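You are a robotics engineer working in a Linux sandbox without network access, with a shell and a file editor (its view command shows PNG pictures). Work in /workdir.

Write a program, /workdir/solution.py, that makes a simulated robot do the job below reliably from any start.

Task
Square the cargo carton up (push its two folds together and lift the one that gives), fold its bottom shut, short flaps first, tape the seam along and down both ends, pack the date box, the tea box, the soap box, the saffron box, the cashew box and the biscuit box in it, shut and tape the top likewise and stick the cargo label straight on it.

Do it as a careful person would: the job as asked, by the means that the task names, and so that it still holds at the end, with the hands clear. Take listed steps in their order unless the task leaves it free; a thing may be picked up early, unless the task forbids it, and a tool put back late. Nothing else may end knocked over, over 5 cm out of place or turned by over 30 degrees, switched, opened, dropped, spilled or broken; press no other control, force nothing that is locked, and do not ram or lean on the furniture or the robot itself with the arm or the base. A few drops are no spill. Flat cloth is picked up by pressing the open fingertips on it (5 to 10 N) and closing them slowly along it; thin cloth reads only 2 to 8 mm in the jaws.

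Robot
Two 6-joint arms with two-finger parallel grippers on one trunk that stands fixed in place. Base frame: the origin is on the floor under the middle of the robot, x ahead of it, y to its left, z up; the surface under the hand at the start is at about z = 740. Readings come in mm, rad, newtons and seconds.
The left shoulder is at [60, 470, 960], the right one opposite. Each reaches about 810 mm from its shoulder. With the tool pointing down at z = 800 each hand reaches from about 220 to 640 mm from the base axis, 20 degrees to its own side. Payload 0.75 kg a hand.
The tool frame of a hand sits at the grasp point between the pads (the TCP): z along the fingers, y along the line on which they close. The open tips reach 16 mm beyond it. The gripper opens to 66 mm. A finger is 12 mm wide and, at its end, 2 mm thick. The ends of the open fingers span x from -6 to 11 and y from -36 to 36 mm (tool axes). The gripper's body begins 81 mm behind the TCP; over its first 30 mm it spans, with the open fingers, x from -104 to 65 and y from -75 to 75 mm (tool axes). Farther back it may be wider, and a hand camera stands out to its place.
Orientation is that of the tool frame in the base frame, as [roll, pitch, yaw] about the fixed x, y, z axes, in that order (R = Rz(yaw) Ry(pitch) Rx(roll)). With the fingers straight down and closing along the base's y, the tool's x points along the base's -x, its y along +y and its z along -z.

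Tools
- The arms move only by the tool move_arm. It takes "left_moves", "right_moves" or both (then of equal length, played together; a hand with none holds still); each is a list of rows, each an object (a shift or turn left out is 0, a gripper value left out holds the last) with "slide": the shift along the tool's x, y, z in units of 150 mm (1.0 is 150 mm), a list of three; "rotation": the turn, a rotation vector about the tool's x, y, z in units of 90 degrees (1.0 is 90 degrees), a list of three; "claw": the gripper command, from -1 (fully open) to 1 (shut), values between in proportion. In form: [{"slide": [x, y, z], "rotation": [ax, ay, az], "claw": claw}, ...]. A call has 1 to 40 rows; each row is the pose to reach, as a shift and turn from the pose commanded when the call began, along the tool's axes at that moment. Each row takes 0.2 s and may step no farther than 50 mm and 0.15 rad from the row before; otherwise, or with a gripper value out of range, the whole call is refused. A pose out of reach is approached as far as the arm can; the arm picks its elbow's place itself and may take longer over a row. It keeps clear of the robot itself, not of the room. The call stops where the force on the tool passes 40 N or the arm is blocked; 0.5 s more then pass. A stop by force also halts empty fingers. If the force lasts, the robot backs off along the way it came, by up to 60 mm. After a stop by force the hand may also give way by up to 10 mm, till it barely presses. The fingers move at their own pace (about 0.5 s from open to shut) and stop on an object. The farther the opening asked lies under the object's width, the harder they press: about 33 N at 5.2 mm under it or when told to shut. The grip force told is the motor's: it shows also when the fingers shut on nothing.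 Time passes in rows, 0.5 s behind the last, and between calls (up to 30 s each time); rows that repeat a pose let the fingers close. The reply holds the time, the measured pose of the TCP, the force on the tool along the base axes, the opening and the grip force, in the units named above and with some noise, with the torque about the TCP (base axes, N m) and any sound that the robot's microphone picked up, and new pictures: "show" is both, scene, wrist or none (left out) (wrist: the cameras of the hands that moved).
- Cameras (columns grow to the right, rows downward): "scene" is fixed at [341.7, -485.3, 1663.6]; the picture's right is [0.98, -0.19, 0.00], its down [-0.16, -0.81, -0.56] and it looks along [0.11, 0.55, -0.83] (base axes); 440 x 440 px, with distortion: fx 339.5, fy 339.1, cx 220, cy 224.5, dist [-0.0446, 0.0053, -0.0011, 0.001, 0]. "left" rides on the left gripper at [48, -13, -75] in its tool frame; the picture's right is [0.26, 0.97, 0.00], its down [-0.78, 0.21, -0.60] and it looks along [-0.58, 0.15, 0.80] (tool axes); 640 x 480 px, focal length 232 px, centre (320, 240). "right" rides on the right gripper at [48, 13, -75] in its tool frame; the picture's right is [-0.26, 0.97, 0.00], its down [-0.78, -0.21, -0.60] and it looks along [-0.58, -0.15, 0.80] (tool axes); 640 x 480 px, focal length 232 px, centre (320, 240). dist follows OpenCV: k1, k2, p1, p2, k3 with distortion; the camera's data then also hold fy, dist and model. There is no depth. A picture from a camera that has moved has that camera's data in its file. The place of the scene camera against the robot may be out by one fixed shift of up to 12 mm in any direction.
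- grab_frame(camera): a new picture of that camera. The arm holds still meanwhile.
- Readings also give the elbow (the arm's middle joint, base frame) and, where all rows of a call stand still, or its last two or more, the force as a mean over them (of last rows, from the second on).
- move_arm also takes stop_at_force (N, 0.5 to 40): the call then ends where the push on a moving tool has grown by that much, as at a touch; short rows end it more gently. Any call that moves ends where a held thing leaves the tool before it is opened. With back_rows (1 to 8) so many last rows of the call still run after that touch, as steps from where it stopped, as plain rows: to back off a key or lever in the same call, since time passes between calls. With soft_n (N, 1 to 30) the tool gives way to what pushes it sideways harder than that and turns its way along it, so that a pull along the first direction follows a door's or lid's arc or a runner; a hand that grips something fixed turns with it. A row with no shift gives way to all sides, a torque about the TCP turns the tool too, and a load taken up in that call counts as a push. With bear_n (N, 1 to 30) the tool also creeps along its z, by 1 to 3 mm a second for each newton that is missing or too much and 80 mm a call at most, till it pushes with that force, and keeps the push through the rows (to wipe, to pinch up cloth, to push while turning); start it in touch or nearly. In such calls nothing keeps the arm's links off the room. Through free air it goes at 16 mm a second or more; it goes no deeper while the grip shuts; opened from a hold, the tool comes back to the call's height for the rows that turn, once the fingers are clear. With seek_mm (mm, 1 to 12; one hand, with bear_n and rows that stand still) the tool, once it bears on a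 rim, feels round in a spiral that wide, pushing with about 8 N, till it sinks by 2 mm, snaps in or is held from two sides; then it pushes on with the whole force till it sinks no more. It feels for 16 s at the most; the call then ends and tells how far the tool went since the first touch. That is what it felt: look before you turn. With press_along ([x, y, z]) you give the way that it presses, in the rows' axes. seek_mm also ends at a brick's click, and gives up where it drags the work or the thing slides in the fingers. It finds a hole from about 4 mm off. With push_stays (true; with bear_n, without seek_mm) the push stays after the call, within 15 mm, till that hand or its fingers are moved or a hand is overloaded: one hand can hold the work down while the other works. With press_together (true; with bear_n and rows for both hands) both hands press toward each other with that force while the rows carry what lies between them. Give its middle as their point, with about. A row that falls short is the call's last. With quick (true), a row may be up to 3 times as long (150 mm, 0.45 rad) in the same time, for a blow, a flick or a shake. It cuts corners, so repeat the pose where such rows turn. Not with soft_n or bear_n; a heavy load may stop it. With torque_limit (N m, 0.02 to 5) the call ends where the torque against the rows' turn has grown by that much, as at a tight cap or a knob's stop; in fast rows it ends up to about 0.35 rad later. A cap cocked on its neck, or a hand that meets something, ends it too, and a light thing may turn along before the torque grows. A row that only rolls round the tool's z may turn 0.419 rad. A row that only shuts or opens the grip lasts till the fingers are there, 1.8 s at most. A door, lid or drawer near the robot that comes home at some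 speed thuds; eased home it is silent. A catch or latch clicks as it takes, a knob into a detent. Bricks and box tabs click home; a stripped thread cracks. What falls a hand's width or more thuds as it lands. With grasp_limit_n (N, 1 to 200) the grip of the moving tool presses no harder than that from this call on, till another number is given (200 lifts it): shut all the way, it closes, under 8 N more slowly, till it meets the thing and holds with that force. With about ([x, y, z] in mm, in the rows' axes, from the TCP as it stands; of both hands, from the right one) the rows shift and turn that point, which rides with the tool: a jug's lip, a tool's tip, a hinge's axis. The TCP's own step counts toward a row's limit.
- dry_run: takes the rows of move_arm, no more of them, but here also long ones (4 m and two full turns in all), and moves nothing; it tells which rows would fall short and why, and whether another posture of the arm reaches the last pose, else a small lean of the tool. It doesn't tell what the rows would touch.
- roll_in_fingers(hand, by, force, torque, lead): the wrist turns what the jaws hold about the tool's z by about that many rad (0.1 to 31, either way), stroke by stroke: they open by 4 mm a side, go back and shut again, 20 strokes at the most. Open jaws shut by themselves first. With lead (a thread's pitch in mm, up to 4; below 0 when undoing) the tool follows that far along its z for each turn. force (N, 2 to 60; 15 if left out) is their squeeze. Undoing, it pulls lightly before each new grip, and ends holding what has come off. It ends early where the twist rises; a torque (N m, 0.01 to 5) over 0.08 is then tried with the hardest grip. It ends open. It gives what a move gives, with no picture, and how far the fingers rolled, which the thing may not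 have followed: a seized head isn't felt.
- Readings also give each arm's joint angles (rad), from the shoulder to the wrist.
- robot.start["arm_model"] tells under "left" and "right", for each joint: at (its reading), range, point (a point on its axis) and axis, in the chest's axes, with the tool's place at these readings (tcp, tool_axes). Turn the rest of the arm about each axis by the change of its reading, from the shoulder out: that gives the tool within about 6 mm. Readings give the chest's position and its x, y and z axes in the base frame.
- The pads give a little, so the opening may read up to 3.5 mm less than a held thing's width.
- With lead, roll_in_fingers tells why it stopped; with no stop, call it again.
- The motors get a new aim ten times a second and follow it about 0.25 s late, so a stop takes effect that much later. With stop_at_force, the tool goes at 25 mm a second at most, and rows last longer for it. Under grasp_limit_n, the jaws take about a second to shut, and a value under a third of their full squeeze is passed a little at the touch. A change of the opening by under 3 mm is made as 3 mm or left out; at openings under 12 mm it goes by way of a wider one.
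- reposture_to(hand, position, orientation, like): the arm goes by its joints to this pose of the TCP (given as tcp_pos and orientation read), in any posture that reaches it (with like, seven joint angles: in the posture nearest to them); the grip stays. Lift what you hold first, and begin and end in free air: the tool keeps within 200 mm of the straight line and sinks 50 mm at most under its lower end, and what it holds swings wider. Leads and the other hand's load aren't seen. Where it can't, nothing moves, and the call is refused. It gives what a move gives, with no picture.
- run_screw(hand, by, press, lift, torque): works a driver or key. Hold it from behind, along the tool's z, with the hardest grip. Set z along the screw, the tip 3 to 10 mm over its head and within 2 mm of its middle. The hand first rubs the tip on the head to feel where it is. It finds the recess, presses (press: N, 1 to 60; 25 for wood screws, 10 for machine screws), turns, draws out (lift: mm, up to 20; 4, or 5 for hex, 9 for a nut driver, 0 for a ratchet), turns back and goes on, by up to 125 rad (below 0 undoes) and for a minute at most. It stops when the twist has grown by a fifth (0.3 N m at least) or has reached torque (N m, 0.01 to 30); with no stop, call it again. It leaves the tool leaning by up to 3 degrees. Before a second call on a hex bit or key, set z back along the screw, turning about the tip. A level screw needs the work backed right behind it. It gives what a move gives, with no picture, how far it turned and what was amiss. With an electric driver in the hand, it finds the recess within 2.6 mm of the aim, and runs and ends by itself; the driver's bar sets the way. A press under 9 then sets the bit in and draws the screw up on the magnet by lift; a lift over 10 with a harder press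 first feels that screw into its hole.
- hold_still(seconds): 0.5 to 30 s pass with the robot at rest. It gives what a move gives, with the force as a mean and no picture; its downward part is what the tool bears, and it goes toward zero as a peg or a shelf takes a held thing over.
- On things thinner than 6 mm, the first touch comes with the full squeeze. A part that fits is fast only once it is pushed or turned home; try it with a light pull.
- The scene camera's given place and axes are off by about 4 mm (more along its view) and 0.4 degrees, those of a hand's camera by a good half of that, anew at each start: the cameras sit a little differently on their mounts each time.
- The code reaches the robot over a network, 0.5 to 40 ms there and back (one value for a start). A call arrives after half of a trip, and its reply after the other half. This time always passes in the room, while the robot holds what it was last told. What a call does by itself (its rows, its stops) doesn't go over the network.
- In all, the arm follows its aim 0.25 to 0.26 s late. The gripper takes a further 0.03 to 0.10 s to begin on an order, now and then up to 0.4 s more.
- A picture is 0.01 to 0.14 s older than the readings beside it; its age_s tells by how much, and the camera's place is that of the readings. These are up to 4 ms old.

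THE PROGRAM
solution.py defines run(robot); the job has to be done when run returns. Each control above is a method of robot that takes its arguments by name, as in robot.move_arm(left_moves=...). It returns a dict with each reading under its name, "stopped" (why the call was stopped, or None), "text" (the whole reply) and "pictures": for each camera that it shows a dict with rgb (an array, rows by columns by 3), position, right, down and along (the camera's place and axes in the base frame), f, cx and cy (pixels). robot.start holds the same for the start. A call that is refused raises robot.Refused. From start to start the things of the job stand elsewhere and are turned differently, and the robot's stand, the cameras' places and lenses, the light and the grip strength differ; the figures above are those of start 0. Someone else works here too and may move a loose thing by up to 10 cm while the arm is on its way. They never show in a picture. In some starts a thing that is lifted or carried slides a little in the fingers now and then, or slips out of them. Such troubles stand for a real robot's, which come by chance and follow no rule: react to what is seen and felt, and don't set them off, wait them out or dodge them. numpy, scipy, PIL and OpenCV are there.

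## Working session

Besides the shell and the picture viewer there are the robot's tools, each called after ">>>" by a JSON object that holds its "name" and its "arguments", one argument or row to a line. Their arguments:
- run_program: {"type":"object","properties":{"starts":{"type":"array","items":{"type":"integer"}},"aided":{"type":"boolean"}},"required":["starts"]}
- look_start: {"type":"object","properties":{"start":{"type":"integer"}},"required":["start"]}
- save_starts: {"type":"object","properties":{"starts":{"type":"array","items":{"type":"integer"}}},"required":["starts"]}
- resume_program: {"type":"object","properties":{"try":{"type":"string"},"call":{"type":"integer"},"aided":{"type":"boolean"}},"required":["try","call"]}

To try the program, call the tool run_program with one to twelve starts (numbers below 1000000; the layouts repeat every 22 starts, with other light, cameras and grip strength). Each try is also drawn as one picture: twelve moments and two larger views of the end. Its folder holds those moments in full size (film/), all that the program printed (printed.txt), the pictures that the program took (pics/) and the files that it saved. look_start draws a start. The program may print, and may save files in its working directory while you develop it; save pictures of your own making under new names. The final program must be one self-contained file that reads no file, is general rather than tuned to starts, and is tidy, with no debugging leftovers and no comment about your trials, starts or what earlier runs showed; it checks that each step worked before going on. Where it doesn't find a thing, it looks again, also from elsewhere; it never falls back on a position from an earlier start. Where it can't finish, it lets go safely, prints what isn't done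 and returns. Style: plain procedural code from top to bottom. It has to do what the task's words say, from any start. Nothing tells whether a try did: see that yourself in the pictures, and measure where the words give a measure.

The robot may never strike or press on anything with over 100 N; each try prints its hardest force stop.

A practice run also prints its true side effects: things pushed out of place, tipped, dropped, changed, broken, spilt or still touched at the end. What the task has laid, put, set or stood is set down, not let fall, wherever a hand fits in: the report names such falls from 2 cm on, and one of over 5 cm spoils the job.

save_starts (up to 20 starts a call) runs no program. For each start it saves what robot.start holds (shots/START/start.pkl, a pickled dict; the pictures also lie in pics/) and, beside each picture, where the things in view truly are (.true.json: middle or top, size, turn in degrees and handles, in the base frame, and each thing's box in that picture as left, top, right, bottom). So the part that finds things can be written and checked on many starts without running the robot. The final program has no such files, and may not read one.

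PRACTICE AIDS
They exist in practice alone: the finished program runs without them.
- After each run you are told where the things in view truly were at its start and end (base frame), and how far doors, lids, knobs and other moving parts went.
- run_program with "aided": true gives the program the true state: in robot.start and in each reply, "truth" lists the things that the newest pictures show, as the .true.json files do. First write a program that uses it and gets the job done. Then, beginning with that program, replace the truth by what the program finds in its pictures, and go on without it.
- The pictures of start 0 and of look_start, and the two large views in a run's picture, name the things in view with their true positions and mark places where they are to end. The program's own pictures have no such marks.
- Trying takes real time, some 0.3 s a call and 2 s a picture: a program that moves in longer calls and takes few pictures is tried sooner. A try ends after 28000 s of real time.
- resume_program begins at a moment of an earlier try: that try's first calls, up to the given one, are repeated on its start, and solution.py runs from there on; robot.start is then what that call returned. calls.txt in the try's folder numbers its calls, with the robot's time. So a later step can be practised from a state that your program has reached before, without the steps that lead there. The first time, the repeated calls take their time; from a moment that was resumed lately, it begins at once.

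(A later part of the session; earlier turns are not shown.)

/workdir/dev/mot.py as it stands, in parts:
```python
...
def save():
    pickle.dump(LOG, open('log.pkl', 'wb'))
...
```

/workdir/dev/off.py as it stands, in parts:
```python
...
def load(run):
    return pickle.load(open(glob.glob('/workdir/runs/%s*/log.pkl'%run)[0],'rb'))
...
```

```bash
cd /workdir; ls; ls dev
```

```text
dev
m1.png
m2.png
pics
runs
shots
solution.py
start0
v.png
cal.pkl
camerr.py
e1.py
e2.py
e3.py
e4.py
kin.py
lib0.py
mk.sh
mont.py
mot.py
off.py
t.py
tpl.pkl
truecam.py
vis.py
```

```bash
cd /workdir/dev; cat kin.py; cat mot.py; cat mk.sh; cat e3.py; cat e4.py
```

```text
import math
import numpy as np
from scipy.spatial.transform import Rotation as Rot
HANDS = ('left', 'right')
SIDE = {'left': -1.0, 'right': 1.0}
SHOULDER = {'left': np.array([60., 470., 960.]), 'right': np.array([60., -470., 960.])}
UPPER = np.array([59.55, 0., 300.]); FORE = 300.0; HAND = 199.7
LIMITS = np.array([[-3.05, 3.05], [-1.81, 1.22], [0.2, 3.1], [-3.05, 3.05], [-1.83, 2.19], [-3.05, 3.05]])
def unit(v):
    v = np.asarray(v, float); return v / np.linalg.norm(v)
def rx(a):
    c, s = math.cos(a), math.sin(a); return np.array([[1, 0, 0], [0, c, -s], [0, s, c]])
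def ry(a):
    c, s = math.cos(a), math.sin(a); return np.array([[c, 0, s], [0, 1, 0], [-s, 0, c]])
def rz(a):
    c, s = math.cos(a), math.sin(a); return np.array([[c, -s, 0], [s, c, 0], [0, 0, 1]])
def rotvec(v): return Rot.from_rotvec(v).as_matrix()
def logrot(R): return Rot.from_matrix(R).as_rotvec()
def rpy(o): return Rot.from_euler('xyz', o).as_matrix()
def wrap(a): return (a + math.pi) % (2 * math.pi) - math.pi
def frame(z, x):
    z = unit(z); x = np.asarray(x, float); x = unit(x - z * (x @ z)); return np.column_stack([x, np.cross(z, x), z])
def chain(h, q):
    s = SIDE[h]; A = rz(s * q[0]); e = SHOULDER[h] + A @ ry(q[1]) @ UPPER
    B = A @ ry(q[1] + q[2]); w = e + B[:, 2] * FORE
    R = B @ rz(s * q[3]) @ ry(q[4]) @ rz(s * q[5])
    return e, w, w + R[:, 2] * HAND, R
def fk(h, q): return chain(h, q)[2:]
def ik_all(h, p, R):
    s = SIDE[h]; w = np.asarray(p, float) - R[:, 2] * HAND - SHOULDER[h]
    a = np.linalg.norm(UPPER); d = np.linalg.norm(w)
    c = (d * d - a * a - FORE ** 2) / (2 * a * FORE)
    if abs(c) > 1: return []
    bend = math.acos(c); off = math.atan2(UPPER[0], UPPER[2])
    lean = math.atan2(math.hypot(w[0], w[1]), w[2]) - math.atan2(FORE * math.sin(bend), a + FORE * c)
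    q0, q1, q2 = s * math.atan2(w[1], w[0]), lean - off, bend + off
    M = (rz(s * q0) @ ry(q1 + q2)).T @ R; out = []
    for f in (1, -1):
        q = np.array([q0, q1, q2, s * math.atan2(f * M[1, 2], f * M[0, 2]), f * math.acos(max(-1, min(1, M[2, 2]))), s * math.atan2(f * M[2, 1], -f * M[2, 0])])
        if np.all(q >= LIMITS[:, 0]) and np.all(q <= LIMITS[:, 1]): out.append(q)
    return out
def ik(h, p, R, near=None):
    qs = ik_all(h, p, R)
    if not qs: return None
    if near is None: near = np.array([0, 0, 0, 0, 1, 0])
    return min(qs, key=lambda q: np.abs(q - near)[3:].sum())
def jacobian(h, q):
    s = SIDE[h]; e, w, p, R = chain(h, q); A = rz(s * q[0]); B = A @ ry(q[1] + q[2])
    axes = [s * A[:, 2], A[:, 1], A[:, 1], s * B[:, 2], (B @ rz(s * q[3]))[:, 1], s * R[:, 2]]
    return np.column_stack([np.r_[np.cross(a, p - o) / 1000, a] for a, o in zip(axes, (SHOULDER[h], SHOULDER[h], e, w, w, w))])
import pickle, time, sys
from PIL import Image
np.set_printoptions(precision=1, suppress=True, linewidth=200)
S = {}
LOG = []
STIFF = np.array([90., 250., 220., 70., 70., 30.])
def joints(h, r=None):
    return np.delete(np.array((r or S['last'])[h + '_joint angles'], float), 2)
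def read_pose(h):
    r = S['last']; return np.array(r[h + '_tcp_pos'], float), rpy(r[h + '_orientation'])
def pose(h): return true_pose(h, joints(h), *read_pose(h))
def force(h): return np.array(S['last'][h + '_wrist_force'], float)
def gap(h): return S['last'][h + '_finger_gap']
def resync(h):
    S['cmd'][h] = read_pose(h); S['aim'][h] = pose(h); S['q'][h] = joints(h) + CAL[h][:6]
def init(robot, resume=None):
    S.update(robot=robot, last=robot.start, n=0, cmd={}, aim={}, q={}, v={})
    if resume:
        import glob
        L = pickle.load(open(glob.glob('/workdir/runs/%s*/log.pkl' % resume[0])[0], 'rb')); e = [e for e in L if e['n'] == resume[1]][-1]
        for k in ('cmd', 'aim', 'q', 'n', 'v'): S[k] = e[k]
        CAL.update(e['cal'])
        S['last'] = [x for x in L if x['n'] <= resume[1] and 'clock' in x][-1]
        return
    C = pickle.load(open('/workdir/dev/cal.pkl', 'rb')).get(tuple(robot.start['left_tcp_pos']))
    if C: CAL.update(C)
    for h in HANDS: resync(h)
    S['n'] = -1; note(robot.start, 'start')
def note(r, tag=''):
    S['n'] += 1
    e = {k: v for k, v in r.items() if k != 'pictures'}
    e['cams'] = {c: dict(p) for c, p in r.get('pictures', {}).items()}
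    for k in ('cmd', 'aim', 'q', 'v'): e[k] = dict(S[k])
    e['n'] = S['n']; e['tag'] = tag; e['cal'] = dict(CAL)
    if 'clock' not in e:
        for h in HANDS: e[h + '_joint angles'] = S['last'][h + '_joint angles']
    LOG.append(e)
def save():
    pickle.dump(LOG, open('log.pkl', 'wb'))
def grab(cam, tag=''):
    r = S['robot'].grab_frame(camera=cam); note(r, tag); S['last']['truth'] = r.get('truth', []); return r
STD = ('tcp_pos', 'orientation', 'wrist_force', 'moment', 'finger_gap', 'finger_force', 'joint angles', 'elbow', 'joints allow', 'chest', 'clock')
def claw_for(mm): return float(np.clip(1 - mm / 33.0, -1, 1))
def play(paths, gaps=None, tag='', **kw):
    n = max(len(v) for v in paths.values()); gaps = gaps or {}
    for a in range(0, n, 40):
        args = {}
        for h, path in paths.items():
            p0, R0 = S['cmd'][h]; rows = []
            for i in range(a, min(n, a + 40)):
                aim = path[min(i, len(path) - 1)]
                q = ik(h, *aim[:2], S['q'][h])
                if q is None: raise RuntimeError('UNREACHABLE %s %s %d %s' % (h, tag, i, aim[0]))
                if np.abs(q - S['q'][h]).max() > 0.5: print('JUMP', h, tag, i, np.degrees(q), np.degrees(S['q'][h]))
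                S['q'][h] = q; p, R = fk(h, q - CAL[h][:6] + (jacobian(h, q)[:3].T @ aim[2] / STIFF if len(aim) > 2 else 0))
                row = {'slide': list(R0.T @ (p - p0) / 150), 'rotation': list(logrot(R0.T @ R) / (math.pi / 2))}
                if gaps.get(h) is not None: row['claw'] = claw_for(gaps[h])
                rows.append(row)
            args[h + '_moves'] = rows; S['cmd'][h] = (p, R); S['aim'][h] = aim
        k = dict(kw)
        if a + 40 < n: k.pop('show', None)
        r = S['last'] = S['robot'].move_arm(**args, **k)
        extra = [l for l in r['text'].split('\n') if not any(s in l for s in STD)]
        if r['stopped'] or any('out of reach' in l for l in extra) or 'bear_n' in kw or 'soft_n' in kw:
            for h in paths: resync(h)
        note(r, tag)
        if extra or r['stopped']: print(S['n'], tag, '!!', r['stopped'], extra)
        if r['stopped']: break
    return r
def seg(a, b, step=30, turn=0.12):
    (p0, R0), (p, R) = a[:2], b[:2]; p = np.array(p, float); rv = logrot(R0.T @ R)
    f0, f = (np.array(x[2], float) if len(x) > 2 else np.zeros(3) for x in (a, b))
    n = max(1, int(math.ceil(max(np.linalg.norm(p - p0) / step, np.linalg.norm(rv) / turn, np.linalg.norm(f - f0) / 2))))
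    return [(p0 + (p - p0) * i / n, R0 @ rotvec(rv * i / n), f0 + (f - f0) * i / n) for i in range(1, n + 1)]
def both(pts, gaps=None, step=20, turn=0.1, **kw):
    """pts: list of {hand: pose}; the hands pass each of them together"""
    cur = {h: S['aim'][h] for h in pts[0]}; paths = {h: [] for h in cur}
    for w in pts:
        w = {**cur, **w}; n = max(len(seg(cur[h], w[h], step, turn)) for h in cur)
        for h in cur:
            (p0, R0), (p, R) = cur[h][:2], w[h][:2]; f0, f = (np.array(x[2], float) if len(x) > 2 else np.zeros(3) for x in (cur[h], w[h])); rv = logrot(R0.T @ R)
            paths[h] += [(p0 + (p - p0) * i / n, R0 @ rotvec(rv * i / n), f0 + (f - f0) * i / n) for i in range(1, n + 1)]
        cur = w
    return play(paths, gaps, **kw)
def at(P, R, t, F=(0, 0, 0)): return np.asarray(P, float) - R @ np.asarray(t, float), R, np.asarray(F, float)
def poly(h, pts, step=30, turn=0.12):
    out = []; a = S['aim'][h]
    for b in pts: out += seg(a, b, step, turn); a = out[-1]
    return out
def jpath(h, p, R, step=35, turn=0.13, near=None):
    q0 = S['q'][h]; q1 = ik(h, p, R, q0 if near is None else near)
    if q1 is None: raise RuntimeError('no ik %s %s' % (h, p))
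    n = 1
    while True:
        path = [fk(h, q0 + (q1 - q0) * i / n) for i in range(n + 1)]
        if all(np.linalg.norm(b[0] - a[0]) <= step and np.linalg.norm(logrot(a[1].T @ b[1])) <= turn for a, b in zip(path, path[1:])) and np.abs(q1 - q0).max() / n < 0.2: return path[1:]
        n += 1
def goto(h, p, R, F=None, g=None, **kw): return play({h: jpath(h, np.array(p, float), R)}, {h: g}, **kw)
def line(h, p, R=None, F=(0, 0, 0), g=None, step=20, turn=0.1, **kw):
    return play({h: poly(h, [(p, S['aim'][h][1] if R is None else R, F)], step, turn)}, {h: g}, **kw)
def grip(h, g, rows=3, **kw): return play({h: [S['aim'][h]] * rows}, {h: g}, **kw)
def tilted(az, tilt, roll=0.):
    """tool pointing down, leaned by tilt towards azimuth az (deg); roll about its axis"""
    return rz(math.radians(az)) @ ry(math.pi - math.radians(tilt)) @ rz(math.radians(roll))
def aim_cam(h, eye, target, roll, d=(-0.12, 0, 1)):
    m = np.array([48., 13 * SIDE[h], -75.]); eye = np.array(eye, float); z = unit(np.asarray(target, float) - eye)
    R = frame(z, [0, 0, -1] if abs(z[2]) < 0.9 else [-1, 0, 0]) @ rz(math.radians(roll)) @ frame(unit(d), [1, 0, 0]).T
    return eye - R @ m, R
def truth(name, r=None):
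    for t in (r or S['last']).get('truth', []):
        if t['name'] == name: return t
def status(tag='', hands=HANDS):
    r = S['last']; o = '%d %s' % (S['n'], tag)
    for h in hands: o += ' |%s %s d%s F%s g%.0f' % (h[0], pose(h)[0].round().astype(int), (pose(h)[0] - S['aim'][h][0]).round().astype(int), force(h).round().astype(int), gap(h))
    a = ' '.join(''.join(w[0] for w in t['name'].split()[2:]) + '%.0f' % t['now'] for t in sorted(r.get('truth', []), key=lambda t: t['name'].split()[::-1]) if 'now' in t)
    c = truth('cargo carton')
    print(o, '|', a, c and (np.array(c['centre']).astype(int), c['yaw'], c['tilt']))
def quiet():
    sys.stdout = open('out.txt', 'w')
def finish():
    import traceback
    if sys.exc_info()[0]: traceback.print_exc(file=sys.stdout)
    sys.stdout.flush(); save()
#!/bin/bash
cd /workdir; cat dev/kin.py dev/vis.py dev/mot.py "$@" > solution.py
def ang(): 
    t=truth('cargo carton left wall') or truth('cargo carton right wall'); return t['now']
def run(robot):
    init(robot)
    try:
        t=truth('cargo carton'); o=np.r_[t['centre'][:2],740.]; a=t['yaw']+90; C=rz(math.radians(a))
        RL=C@tilted(-90,32,90); T=[2,0,16]
        def RR(th): return C@tilted(90,30+min(th,90)*0.2,90)
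        goto('left',*at(o+C@[0,140,40],RL,T),g=0)
        goto('right',*at(o+C@[0,-310,50],RR(0),T),g=0)
        both([{'left':at(o+C@[0,136,-2],RL,T),'right':at(o+C@[0,-310,4],RR(0),T)}],step=8)
        def ps(th,F):
            f=np.array([0,-120-170*math.cos(math.radians(th)),170*math.sin(math.radians(th))+1]); u=C@unit(np.array([0,120,0])-f)
            return {'left':at(o+C@[0,123,-2],RL,T,-u*F+[0,0,-2]),'right':at(o+C@(f+[0,-2,0]),RR(th),T,u*F)}
        both([ps(th,F) for th,F in ((2,5),(2,10),(10,10),(12,16),(20,15),(30,12),(45,9),(60,7),(75,5),(90,4),(100,3))],step=5,show='scene',tag='sq');status()
        line('left',*at(o+C@[0,220,90],C@tilted(-90,50,90),T),show='both',tag='sq');status()
        def rp(th,F):
            return at(o+C@[0,-120-170*math.cos(math.radians(th)),170*math.sin(math.radians(th))+1],RR(th),T,[0,0,-F])
        for th in (108,116,124):
            line('right',*rp(th,2),step=5,show='scene',tag='sq');status(str(th))
        for th in (110,100,90):
            line('right',*rp(th,0),step=5,show='scene',tag='sq');status(str(th))
        line('right',*rp(80,-8),step=5,show='scene',tag='sq');status()
        line('right',S['aim']['right'][0]+C@[0,-60,20],step=5,show='scene',tag='sq');status()
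        grip('right',0,30,show='both',tag='sq');status()
    finally: finish()
def run(robot):
    init(robot,('011',14))
    try:
        o=np.array([431,110,740.]); C=rz(math.radians(17)); T=[2,0,16]
        p,R=S['aim']['right'][:2]; Rr=R@rz(-0.3)
        line('right',p+C@[0,-12,0],Rr,step=4);status()
        line('right',p+C@[0,-30,0],step=4);status()
        line('right',p+C@[0,-60,0],step=8);status()
        line('right',p+C@[0,-100,0],step=8,show='scene');status()
        grip('right',0,25);status()
    finally: finish()
```

```bash
cd /workdir/dev; cat vis.py; cat mont.py; cat off.py
```

```text
import cv2
from scipy.optimize import least_squares
TABLE = 740.0
CAL = {'left': np.zeros(12), 'right': np.zeros(12), 'scene': np.zeros(6)}
CAST = dict.fromkeys(CAL, (0.0, 0.0))
def view_of(pic, name, reply):
    v = {'name': name, 'rgb': pic['rgb'], 'p': np.array(pic['position'], float), 'R': np.column_stack([pic['right'], pic['down'], pic['along']]),
         'f': np.array([pic['f'], pic.get('fy', pic['f'])]), 'c': np.array([pic['cx'], pic['cy']]) - 0.5, 'dist': np.array(pic.get('dist', np.zeros(5)), float)}
    if name != 'scene': v['q'] = np.delete(np.array(reply[name + '_joint angles'], float), 2)
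    a = cv2.GaussianBlur(pic['rgb'].astype(np.float32), (0, 0), 0.7) + 6
    v['rg'], v['gb'], v['lum'] = np.log(a[..., 0] / a[..., 1]), np.log(a[..., 1] / a[..., 2]), a.max(2) - 6
    v['a'] = a
    rg, gb = v['rg'][::4, ::4], v['gb'][::4, ::4]
    m = (rg < -0.08) & (rg > -0.4) & (gb > -0.05) & (gb < 0.3) & (v['lum'][::4, ::4] > 60)
    if m.sum() > 400: CAST[name] = np.median(rg[m]) + 0.2, np.median(gb[m]) - 0.13
    v['rg'] -= CAST[name][0]; v['gb'] -= CAST[name][1]
    return v
def true_pose(h, q, p, R, cal=None):
    cal = CAL[h] if cal is None else cal
    p0, R0 = fk(h, q); p1, R1 = fk(h, q + cal[:6]); D = R1 @ R0.T
    return p1 + D @ (p - p0), D @ R
def camera(v, cal=None):
    cal = (cal or CAL)[v['name']]
    p, R = (v['p'], v['R']) if v['name'] == 'scene' else true_pose(v['name'], v['q'], v['p'], v['R'], cal)
    return p + R @ cal[-6:-3], R @ rotvec(cal[-3:])
def project(v, P, cam=None):
    p, R = cam or camera(v); c = (np.asarray(P, float) - p) @ R
    z = np.maximum(c[..., 2], 1e-3); x, y = c[..., 0] / z, c[..., 1] / z
    k1, k2, p1, p2, k3 = v['dist']
    if k1 or k2:
        r = np.minimum(x * x + y * y, 2.0); g = 1 + r * (k1 + r * (k2 + r * k3))
        x, y = x * g + 2 * p1 * x * y + p2 * (r + 2 * x * x), y * g + p1 * (r + 2 * y * y) + 2 * p2 * x * y
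    return np.where(c[..., 2:] > 15, np.stack([x, y], -1) * v['f'] + v['c'], -1e4)
def sample(img, uv, fill=0.0):
    uv = np.asarray(uv, np.float32); s = uv.shape[:-1]; uv = uv.reshape(-1, 2); n = len(uv)
    uv = np.vstack([uv, np.zeros((-n % 256 or 256, 2), np.float32)]).reshape(-1, 256, 2)
    out = cv2.remap(img.astype(np.float32, copy=False), uv[..., 0], uv[..., 1], cv2.INTER_LINEAR, borderMode=cv2.BORDER_CONSTANT, borderValue=[fill] * 4)
    return out.reshape((-1,) + img.shape[2:])[:n].reshape(s + img.shape[2:])
def ramp(x, a, b): return np.clip((x - a) / (b - a), 0, 1)
def brown(v):
    if 'brown' not in v:
        v['brown'] = ramp(v['rg'], 0.04, 0.11) * ramp(v['rg'], 0.5, 0.4) * ramp(v['gb'], 0.16, 0.23) * ramp(v['lum'], 15, 30)
    return v['brown']
def green(v):
    if 'green' not in v:
        v['green'] = ramp(v['rg'], -0.06, -0.12) * ramp(v['rg'], -0.45, -0.35) * ramp(v['gb'], -0.02, 0.04) * ramp(v['gb'], 0.32, 0.25) * ramp(v['lum'], 20, 35)
    return v['green']
# a block is (centre, axes, half sizes)
def outline(blocks, eye, gap=8.0):
    """Points (block, place in block, edge way, outward way) on the outline of the blocks as seen from eye."""
    out = []
    for b, (c, R, s) in enumerate(blocks):
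        e = (eye - c) @ R
        for k in range(3):
            i, j = (k + 1) % 3, (k + 2) % 3
            if s[k] < 4: continue
            for si in (-1, 1):
                for sj in (-1, 1):
                    if (si * e[i] > s[i]) == (sj * e[j] > s[j]): continue
                    n = max(2, int(2 * s[k] / gap)); L = np.zeros((n, 10)); L[:, 0] = b
                    L[:, 1 + k] = (np.arange(n) + 0.5) / n * 2 - 1; L[:, 1 + i] = si; L[:, 1 + j] = sj
                    L[:, 4 + k] = 1; L[:, 7 + i] = si; L[:, 7 + j] = sj; out.append(L)
    return np.vstack(out)
def on_blocks(blocks, L, shift=0):
    b = L[:, 0].astype(int); c, R, s = (np.array(x)[b] for x in zip(*blocks))
    return c + np.einsum('nij,nj->ni', R, L[:, 1:4] * s + shift)
def hits(blocks, eye, P):
    """How far along eye->P (1 at P) the first block lies."""
    t = np.full(len(P), np.inf)
    for c, R, s in blocks:
        e = (eye - c) @ R; d = (P - eye) @ R; d = np.where(np.abs(d) < 1e-9, 1e-9, d)
        a, b = (-s - e) / d, (s - e) / d; lo, hi = np.minimum(a, b).max(1), np.maximum(a, b).min(1)
        t = np.where((lo < hi) & (lo > 0), np.minimum(t, lo), t)
    return t
def find_edges(v, cam, blocks, inside, outside, reach, gap=8.0):
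    L = outline(blocks, cam[0], gap); P = on_blocks(blocks, L)
    L = L[np.isinf(hits(blocks, cam[0], on_blocks(blocks, L, L[:, 7:10] * 2.5)))]
    if not len(L): return L, np.zeros((0, 2)), np.zeros((0, 2))
    u = project(v, on_blocks(blocks, L), cam); t = project(v, on_blocks(blocks, L, L[:, 4:7]), cam) - u
    n = t[:, ::-1] * [1, -1] / (np.linalg.norm(t, axis=1, keepdims=True) + 1e-9)
    n *= np.sign(((project(v, on_blocks(blocks, L, L[:, 7:10]), cam) - u) * n).sum(1))[:, None]
    d = np.arange(-reach - 5, reach + 5.1, 1.0); uv = u[:, None] + d[None, :, None] * n[:, None]
    a, b = sample(inside, uv), sample(outside, uv); m = len(d) - 10
    score = np.minimum(sum(a[:, k:k + m] for k in (1, 2, 3)), sum(b[:, k:k + m] for k in (7, 8, 9))) / 3
    k = np.argmax(score - 0.15 * np.abs(d[5:-5]) / reach, 1); ok = score[np.arange(len(k)), k] > 0.7
    L, n, u = L[ok], n[ok], (u + n * d[5 + k][:, None])[ok]
    if len(L):
        d = np.arange(-4.5, 4.6, 0.5); c = sample(v['a'], u[:, None] + d[None, :, None] * n[:, None])
        way = c[:, -3:].mean(1) - c[:, :3].mean(1)
        g = np.maximum(np.einsum('nkc,nc->nk', np.diff(c, axis=1), way), 0) ** 3
        u = u + n * ((g * (d[1:] - 0.25)).sum(1) / (g.sum(1) + 1e-9))[:, None]
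    return L, n, u
def fit_outline(views, model, x0, sigma, masks, reaches, cameras=None, gap=8.0):
    """Fit the blocks model(x) to the outlines in the views; returns x and the misses in pixels per view."""
    x0 = np.array(x0, float); sigma = np.array(sigma, float); z = np.zeros(len(x0))
    cameras = cameras or (lambda x, fixed=[camera(v) for v in views]: fixed)
    for reach in reaches:
        x = x0 + z * sigma
        found = [find_edges(v, c, model(x), *masks(v), reach, gap) for v, c in zip(views, cameras(x))]
        def misses(z):
            x = x0 + z * sigma; blocks = model(x)
            return [((project(v, on_blocks(blocks, L), c) - u) * n).sum(1) if len(L) else np.zeros(0) for v, c, (L, n, u) in zip(views, cameras(x), found)]
        def cost(z):
            r = np.concatenate(misses(z)) / (0.15 * reach + 0.3)
            return np.r_[np.sign(r) * np.sqrt(np.log1p(r * r)) * 0.5, z]
        z = least_squares(cost, z, max_nfev=12).x
    return x0 + z * sigma, misses(z)
def flat_blocks(x):
    R = rz(x[2]); o = np.array([x[0], x[1], TABLE]); out = []
    for y, z, w, d, a in ((0, 2, 120, 137, 0), (-205, 5.5, 85, 133, -0.035), (35, 8.5, 85, 133, -0.035), (-170, 11.7, 120, 137, 0)):
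        out.append((o + R @ [0, y, z], R @ rx(a), np.array([d, w - 1.5, 1.75])))
    return out
def guess_flat(views):
    gx, gy = np.meshgrid(np.arange(0, 900, 5.), np.arange(-500, 500, 5.), indexing='ij'); P = np.stack([gx, gy, gx * 0 + TABLE + 10], -1)
    vote = sum(sample(brown(v) - green(v), project(v, P)) for v in views).astype(np.float32); best = (-1e9,)
    k = np.stack(np.meshgrid(np.arange(-55, 56) * 5., np.arange(-55, 56) * 5., indexing='ij'), -1)
    for a in np.radians(np.arange(-50, 51, 2)):
        l = np.abs(k @ rz(a)[:2, :2]); K = 2.0 * ((l[..., 0] < 135) & (l[..., 1] < 205)) - ((l[..., 0] < 155) & (l[..., 1] < 225))
        s = cv2.filter2D(vote, -1, K.astype(np.float32), borderType=cv2.BORDER_CONSTANT); i = np.unravel_index(np.argmax(s), s.shape)
        if s[i] > best[0]: best = (s[i], np.r_[P[i][:2] + rz(a)[:2, 1] * 85, a])
    return best[1]
CAL_SIGMA = np.r_[np.radians([2, 1.5, 1.5, 4, 4, 4]), 1.5, 1.5, 1.5, np.radians([.2, .2, .2])]
def calibrate(views, x):
    def cal(x): return {'left': x[3:15], 'right': x[15:27], 'scene': x[27:33]}
    sigma = np.r_[30, 30, 0.1, CAL_SIGMA, CAL_SIGMA, 7, 7, 7, np.radians([.3, .3, .3])]
    x, miss = fit_outline(views, flat_blocks, np.r_[x, np.zeros(30)], sigma, lambda v: (brown(v), green(v)), (40, 25, 10, 4, 3), lambda x: [camera(v, cal(x)) for v in views], 12.0)
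    CAL.update(cal(x))
    return x[:3], miss
import sys,pickle,glob
from PIL import Image, ImageDraw
# usage: mont.py run cols scale cam[:tag] [n,n,...]
def last_run():
    return sorted(glob.glob('/workdir/runs/*'),key=lambda s:int(s.split('/')[-1].split('_')[0]))[-1]
if __name__=='__main__':
    run=last_run() if sys.argv[1]=='-' else glob.glob('/workdir/runs/%s*'%sys.argv[1])[0]
    cols=int(sys.argv[2]);sc=float(sys.argv[3]);cams,_,tag=sys.argv[4].partition(':')
    ns=eval('['+sys.argv[5]+']') if len(sys.argv)>5 else None
    L=pickle.load(open(run+'/log.pkl','rb'));ims=[]
    for e in L:
        if ns and e['n'] not in ns: continue
        if tag and not any(e['tag'].startswith(t) for t in tag.split(',')): continue
        for c,p in e['cams'].items():
            if c in cams.split(',') or cams=='all':
                im=Image.fromarray(p['rgb'])
                if c!='scene': im=im.rotate(180)
                im=im.resize((int(im.width*sc),int(im.height*sc)),Image.LANCZOS)
                ImageDraw.Draw(im).text((3,3),'%d %s %s'%(e['n'],c[0],e['tag']),fill=(255,255,0));ims.append(im)
    w=max(i.width for i in ims);h=max(i.height for i in ims)
    W=Image.new('RGB',(w*cols,h*((len(ims)+cols-1)//cols)))
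    for k,i in enumerate(ims):W.paste(i,(k%cols*w,k//cols*h))
    W.save('/workdir/v.png');print(run,len(ims),W.size)
import glob,pickle,json,sys,warnings
exec(open('/workdir/dev/kin.py').read());exec(open('/workdir/dev/vis.py').read())
np.set_printoptions(precision=1,suppress=True,linewidth=200)
def load(run):
    return pickle.load(open(glob.glob('/workdir/runs/%s*/log.pkl'%run)[0],'rb'))
def views(L,tag=None,ns=None):
    out=[]
    for e in L:
        if (tag is None or e['tag']==tag) and (ns is None or e['n'] in ns):
            for n,p in e['cams'].items(): v=view_of(p,n,e);v['n']=e['n'];v['e']=e;out.append(v)
    return out
def tr(L,name):
    for e in L:
        for t in e.get('truth',[]):
            if t['name']==name: return t
```

```bash
cd /workdir; ls runs; ls start0 start0/pics; ls runs/013_start0; cat shots/0/*scene*.true.json 2>/dev/null | head -150; ls shots/0 shots/0/pics
```

```text
002_start1
003_start0
004_start0
005_start0
005_start18
006_start0
007_start0
008_start0
009_start0
010_start0
011_start0
012_start0
013_start0
start0:
pics

start0/pics:
000_left.json
000_left.png
000_right.json
000_right.png
000_scene.json
000_scene.png
calls.txt
film
film.png
log.pkl
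pics
printed.txt
solution.py
shots/0:
pics
start.pkl

shots/0/pics:
000_left.json
000_left.png
000_left.true.json
000_right.json
000_right.png
000_right.true.json
000_scene.json
000_scene.png
000_scene.true.json
```

View /workdir/start0/pics/000_scene.png

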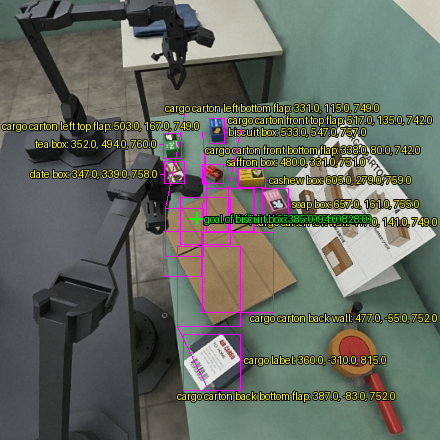

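```bash
cd /workdir; python3 -c "
import json
for t in json.load(open('shots/0/pics/000_scene.true.json')): print(t)
" 2>/dev/null || cat shots/0/pics/000_scene.true.json | head -c 6000; cat runs/013_start0/printed.txt | tail -40; ls runs/013_start0/film
```

```text
time_s
things
5  |l [392 236 753] d[5 4 1] F[0 4 0] g0 |r [467  -4 917] d[  8 -12  -2] F[-3 -8  0] g0 | lbf0 rbf-0 ltf0 rtf-0 bw61 lw119 rw119 (array([452,  47, 756]), -73.0, 1)
6  |l [361 328 840] d[ 4 -1  0] F[ 2  0 -2] g0 |r [455   8 918] d[-4  1 -1] F[-3 -3  1] g0 | lbf-0 rbf0 btf0 ltf-0 rtf0 bw73 lw107 rw107 (array([428,  85, 742]), -74.0, 0)
7 108 |l [360 327 841] d[ 3 -1  0] F[ 2  0 -1] g0 |r [453  28 913] d[ 1 -4 -1] F[-4 -4  0] g0 | lbf-0 rbf0 btf0 ltf-0 rtf0 bw68 lw112 rw112 (array([428,  91, 742]), -73.0, 0)
8 116 |l [360 328 841] d[ 3 -1  0] F[ 2  0 -2] g0 |r [448  48 902] d[ 2 -4 -2] F[-5 -5  1] g0 | lbf-0 rbf0 btf0 ltf-0 rtf0 bw61 lw119 rw119 (array([428,  93, 742]), -73.0, 0)
9 124 |l [360 328 841] d[ 3 -1  0] F[ 3  0 -2] g0 |r [442  68 891] d[ 3 -4 -1] F[-4 -4  0] g0 | lbf-0 rbf0 btf0 ltf-0 rtf0 bw54 lw126 rw126 (array([427,  96, 742]), -73.0, 0)
10 110 |l [360 328 841] d[ 2 -1  0] F[ 2  0 -3] g0 |r [445  42 905] d[-6  5 -7] F[4 5 1] g0 | lbf-0 rbf0 btf0 ltf-0 rtf0 bw62 lw118 rw118 (array([426,  93, 742]), -73.0, 0)
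11 100 |l [360 328 841] d[ 2 -1  1] F[ 1  0 -2] g0 |r [452  16 916] d[-6  7 -3] F[4 4 3] g0 | lbf-0 rbf0 btf0 ltf-0 rtf0 bw72 lw108 rw108 (array([426,  93, 742]), -73.0, 0)
12 90 |l [359 328 841] d[ 2 -1  1] F[ 1  0 -2] g0 |r [464 -13 922] d[-3  5  1] F[4 5 4] g0 | lbf-0 rbf0 btf0 ltf-0 rtf0 bw83 lw97 rw97 (array([426,  93, 742]), -73.0, 0)
13  |l [359 328 841] d[ 2 -1  1] F[ 2  0 -2] g0 |r [477 -42 924] d[1 4 5] F[4 2 0] g0 | lbf-0 rbf0 btf0 ltf-0 rtf0 bw94 lw86 rw86 (array([426,  93, 742]), -73.0, 0)
14  |l [359 328 841] d[ 2 -1  1] F[ 1 -1 -2] g0 |r [ 493 -102  931] d[-1  2 -9] F[ 5  2 -1] g0 | bbf0 rbf0 btf0 rtf0 bw115 lw65 rw65 (array([426,  93, 742]), -73.0, 0)
15 sq !! None ['left_mean force: [0.96, -0.07, -1.23]', 'right_mean force: [4.4, 2.22, -0.75]']
15  |l [359 328 841] d[ 2 -1  1] F[ 1 -1 -2] g0 |r [ 492 -103  932] d[-1  1 -8] F[ 4  2 -1] g0 | bbf0 lbf-0 rbf0 btf0 rtf0 bw115 lw65 rw65 (array([426,  93, 742]), -73.0, 0)
00_0s.png
01_6s.png
02_26s.png
03_28s.png
04_29s.png
05_31s.png
06_35s.png
07_37s.png
08_38s.png
09_40s.png
10_50s.png
11_50s.png
```

View /workdir/runs/013_start0/film.png

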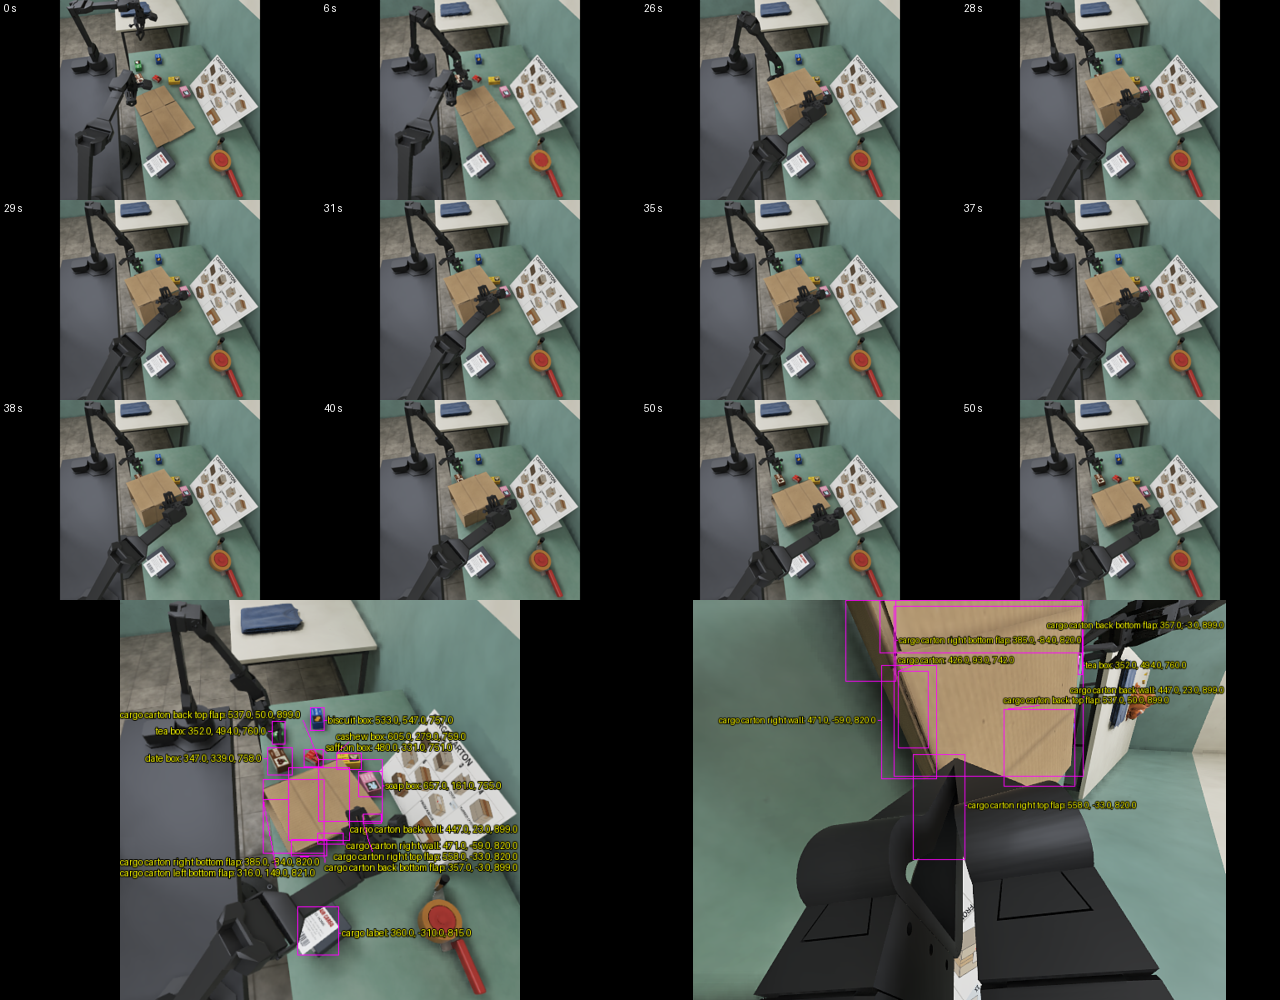

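```bash
cd /workdir; python3 -c "
import json
for t in json.load(open('shots/0/pics/000_scene.true.json'))['things']: print(t)
"; ls pics | head -30; ls runs/00*/pics | head -80
```

```text
{'name': 'cargo carton', 'centre': [427.0, 107.0, 742.0], 'size': [240.0, 101.0, 4.0], 'yaw': -73.0, 'tilt': 0, 'foot_top_z': [740.0, 743.0]}
{'name': 'date box', 'centre': [347.0, 339.0, 758.0], 'size': [100.0, 55.0, 36.0], 'yaw': -76.0, 'tilt': 0, 'foot_top_z': [740.0, 776.0], 'box': [164, 161, 184, 183]}
{'name': 'cargo carton inside', 'top': [385.0, 94.0, 828.0], 'size': [228.0, 158.0], 'yaw': -73.0}
{'name': 'tea box', 'centre': [352.0, 494.0, 760.0], 'size': [90.0, 52.0, 40.0], 'yaw': -90.0, 'tilt': 0, 'foot_top_z': [740.0, 780.0], 'box': [163, 133, 181, 158]}
{'name': 'soap box', 'centre': [657.0, 161.0, 755.0], 'size': [85.0, 52.0, 30.0], 'yaw': 98.0, 'tilt': 0, 'foot_top_z': [740.0, 770.0], 'box': [262, 188, 288, 216]}
{'name': 'saffron box', 'centre': [480.0, 331.0, 751.0], 'size': [60.0, 45.0, 22.0], 'yaw': -47.0, 'tilt': 0, 'foot_top_z': [740.0, 762.0], 'box': [202, 164, 223, 183]}
{'name': 'cashew box', 'centre': [605.0, 279.0, 759.0], 'size': [85.0, 50.0, 38.0], 'yaw': 175.0, 'tilt': 0, 'foot_top_z': [740.0, 778.0], 'box': [238, 168, 265, 187]}
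{'name': 'biscuit box', 'centre': [533.0, 547.0, 757.0], 'size': [95.0, 48.0, 35.0], 'yaw': 87.0, 'tilt': 0, 'foot_top_z': [740.0, 775.0], 'box': [209, 118, 224, 143]}
{'name': 'cargo label', 'centre': [360.0, -310.0, 815.0], 'size': [76.0, 114.0, 0.0], 'yaw': -65.0, 'tilt': 0, 'foot_top_z': [814.0, 816.0], 'box': [183, 334, 240, 390]}
{'name': 'cargo carton front bottom flap', 'centre': [338.0, 80.0, 742.0], 'handles': [[293.0, 107.0, 742.0]], 'moves': 'turns', 'axis': [-0.29, 0.96, 0.0], 'pivot': [379.0, 92.0, 742.0], 'now': 0.0, 'shut_open': [90.0, 0.0], 'box': [163, 231, 201, 276]}
{'name': 'cargo carton left bottom flap', 'centre': [331.0, 115.0, 749.0], 'handles': [[306.0, 78.0, 750.0]], 'moves': 'turns', 'axis': [0.29, -0.96, 0.03], 'pivot': [372.0, 127.0, 749.0], 'now': 0.0, 'shut_open': [90.0, 0.0], 'box': [165, 208, 203, 256]}
{'name': 'cargo carton back bottom flap', 'centre': [387.0, -83.0, 752.0], 'handles': [[365.0, -130.0, 752.0]], 'moves': 'turns', 'axis': [0.29, -0.96, 0.0], 'pivot': [429.0, -70.0, 752.0], 'now': 0.0, 'shut_open': [90.0, 0.0], 'box': [177, 246, 240, 326]}
{'name': 'cargo carton left wall', 'centre': [417.0, 141.0, 749.0], 'moves': 'turns', 'axis': [-0.96, -0.29, 0.0], 'pivot': [442.0, 60.0, 750.0], 'now': 2.0, 'shut_open': [90.0, 0.0], 'box': [180, 197, 230, 244]}
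{'name': 'cargo carton back wall', 'centre': [477.0, -55.0, 752.0], 'moves': 'turns', 'axis': [-0.96, -0.29, 0.0], 'pivot': [512.0, -170.0, 750.0], 'now': 178.0, 'shut_open': [90.0, 0.0], 'box': [202, 232, 273, 312]}
{'name': 'cargo carton left top flap', 'centre': [503.0, 167.0, 749.0], 'handles': [[536.0, 177.0, 749.0]], 'moves': 'turns', 'axis': [-0.29, 0.96, -0.03], 'pivot': [462.0, 154.0, 749.0], 'now': 0.0, 'shut_open': [90.0, 0.0], 'box': [206, 188, 253, 231]}
{'name': 'cargo carton front top flap', 'centre': [517.0, 135.0, 742.0], 'handles': [[550.0, 145.0, 742.0]], 'moves': 'turns', 'axis': [0.29, -0.96, 0.0], 'pivot': [476.0, 122.0, 742.0], 'now': 0.0, 'shut_open': [90.0, 0.0], 'box': [228, 188, 254, 232]}
runs/002_start1/pics:
000_left.json
000_left.png
000_right.json
000_right.png
000_scene.json
000_scene.png

runs/003_start0/pics:
000_left.json
000_left.png
000_right.json
000_right.png
000_scene.json
000_scene.png
003_right.json
003_right.png
003_scene.json
003_scene.png
004_right.json
004_right.png
005_right.json
005_right.png
006_right.json
006_right.png
008_right.json
008_right.png
009_right.json
009_right.png
010_right.json
010_right.png
011_scene.json
011_scene.png

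runs/004_start0/pics:
000_left.json
000_left.png
000_right.json
000_right.png
000_scene.json
000_scene.png
002_left.json
002_left.png
003_left.json
003_left.png
005_left.json
005_left.png
007_left.json
007_left.png
009_left.json
009_left.png
010_left.json
010_left.png
012_left.json
012_left.png
013_left.json
013_left.png
015_left.json
015_left.png
016_left.json
016_left.png
017_left.json
017_left.png
019_left.json
019_left.png
020_left.json
020_left.png
022_left.json
022_left.png
023_left.json
023_left.png
025_left.json
025_left.png
026_left.json
026_left.png
028_left.json
028_left.png
029_left.json
029_left.png
030_left.json
```

```bash
cd /workdir; python3 -c "
from PIL import Image
import glob
fs=sorted(glob.glob('runs/003_start0/pics/*right.png'))[1:]
W=Image.new('RGB',(640*3,480*3))
for k,f in enumerate(fs[:9]): W.paste(Image.open(f).rotate(180),(k%3*640,k//3*480))
W.save('v.png')
"
```

```text
(no output)
```

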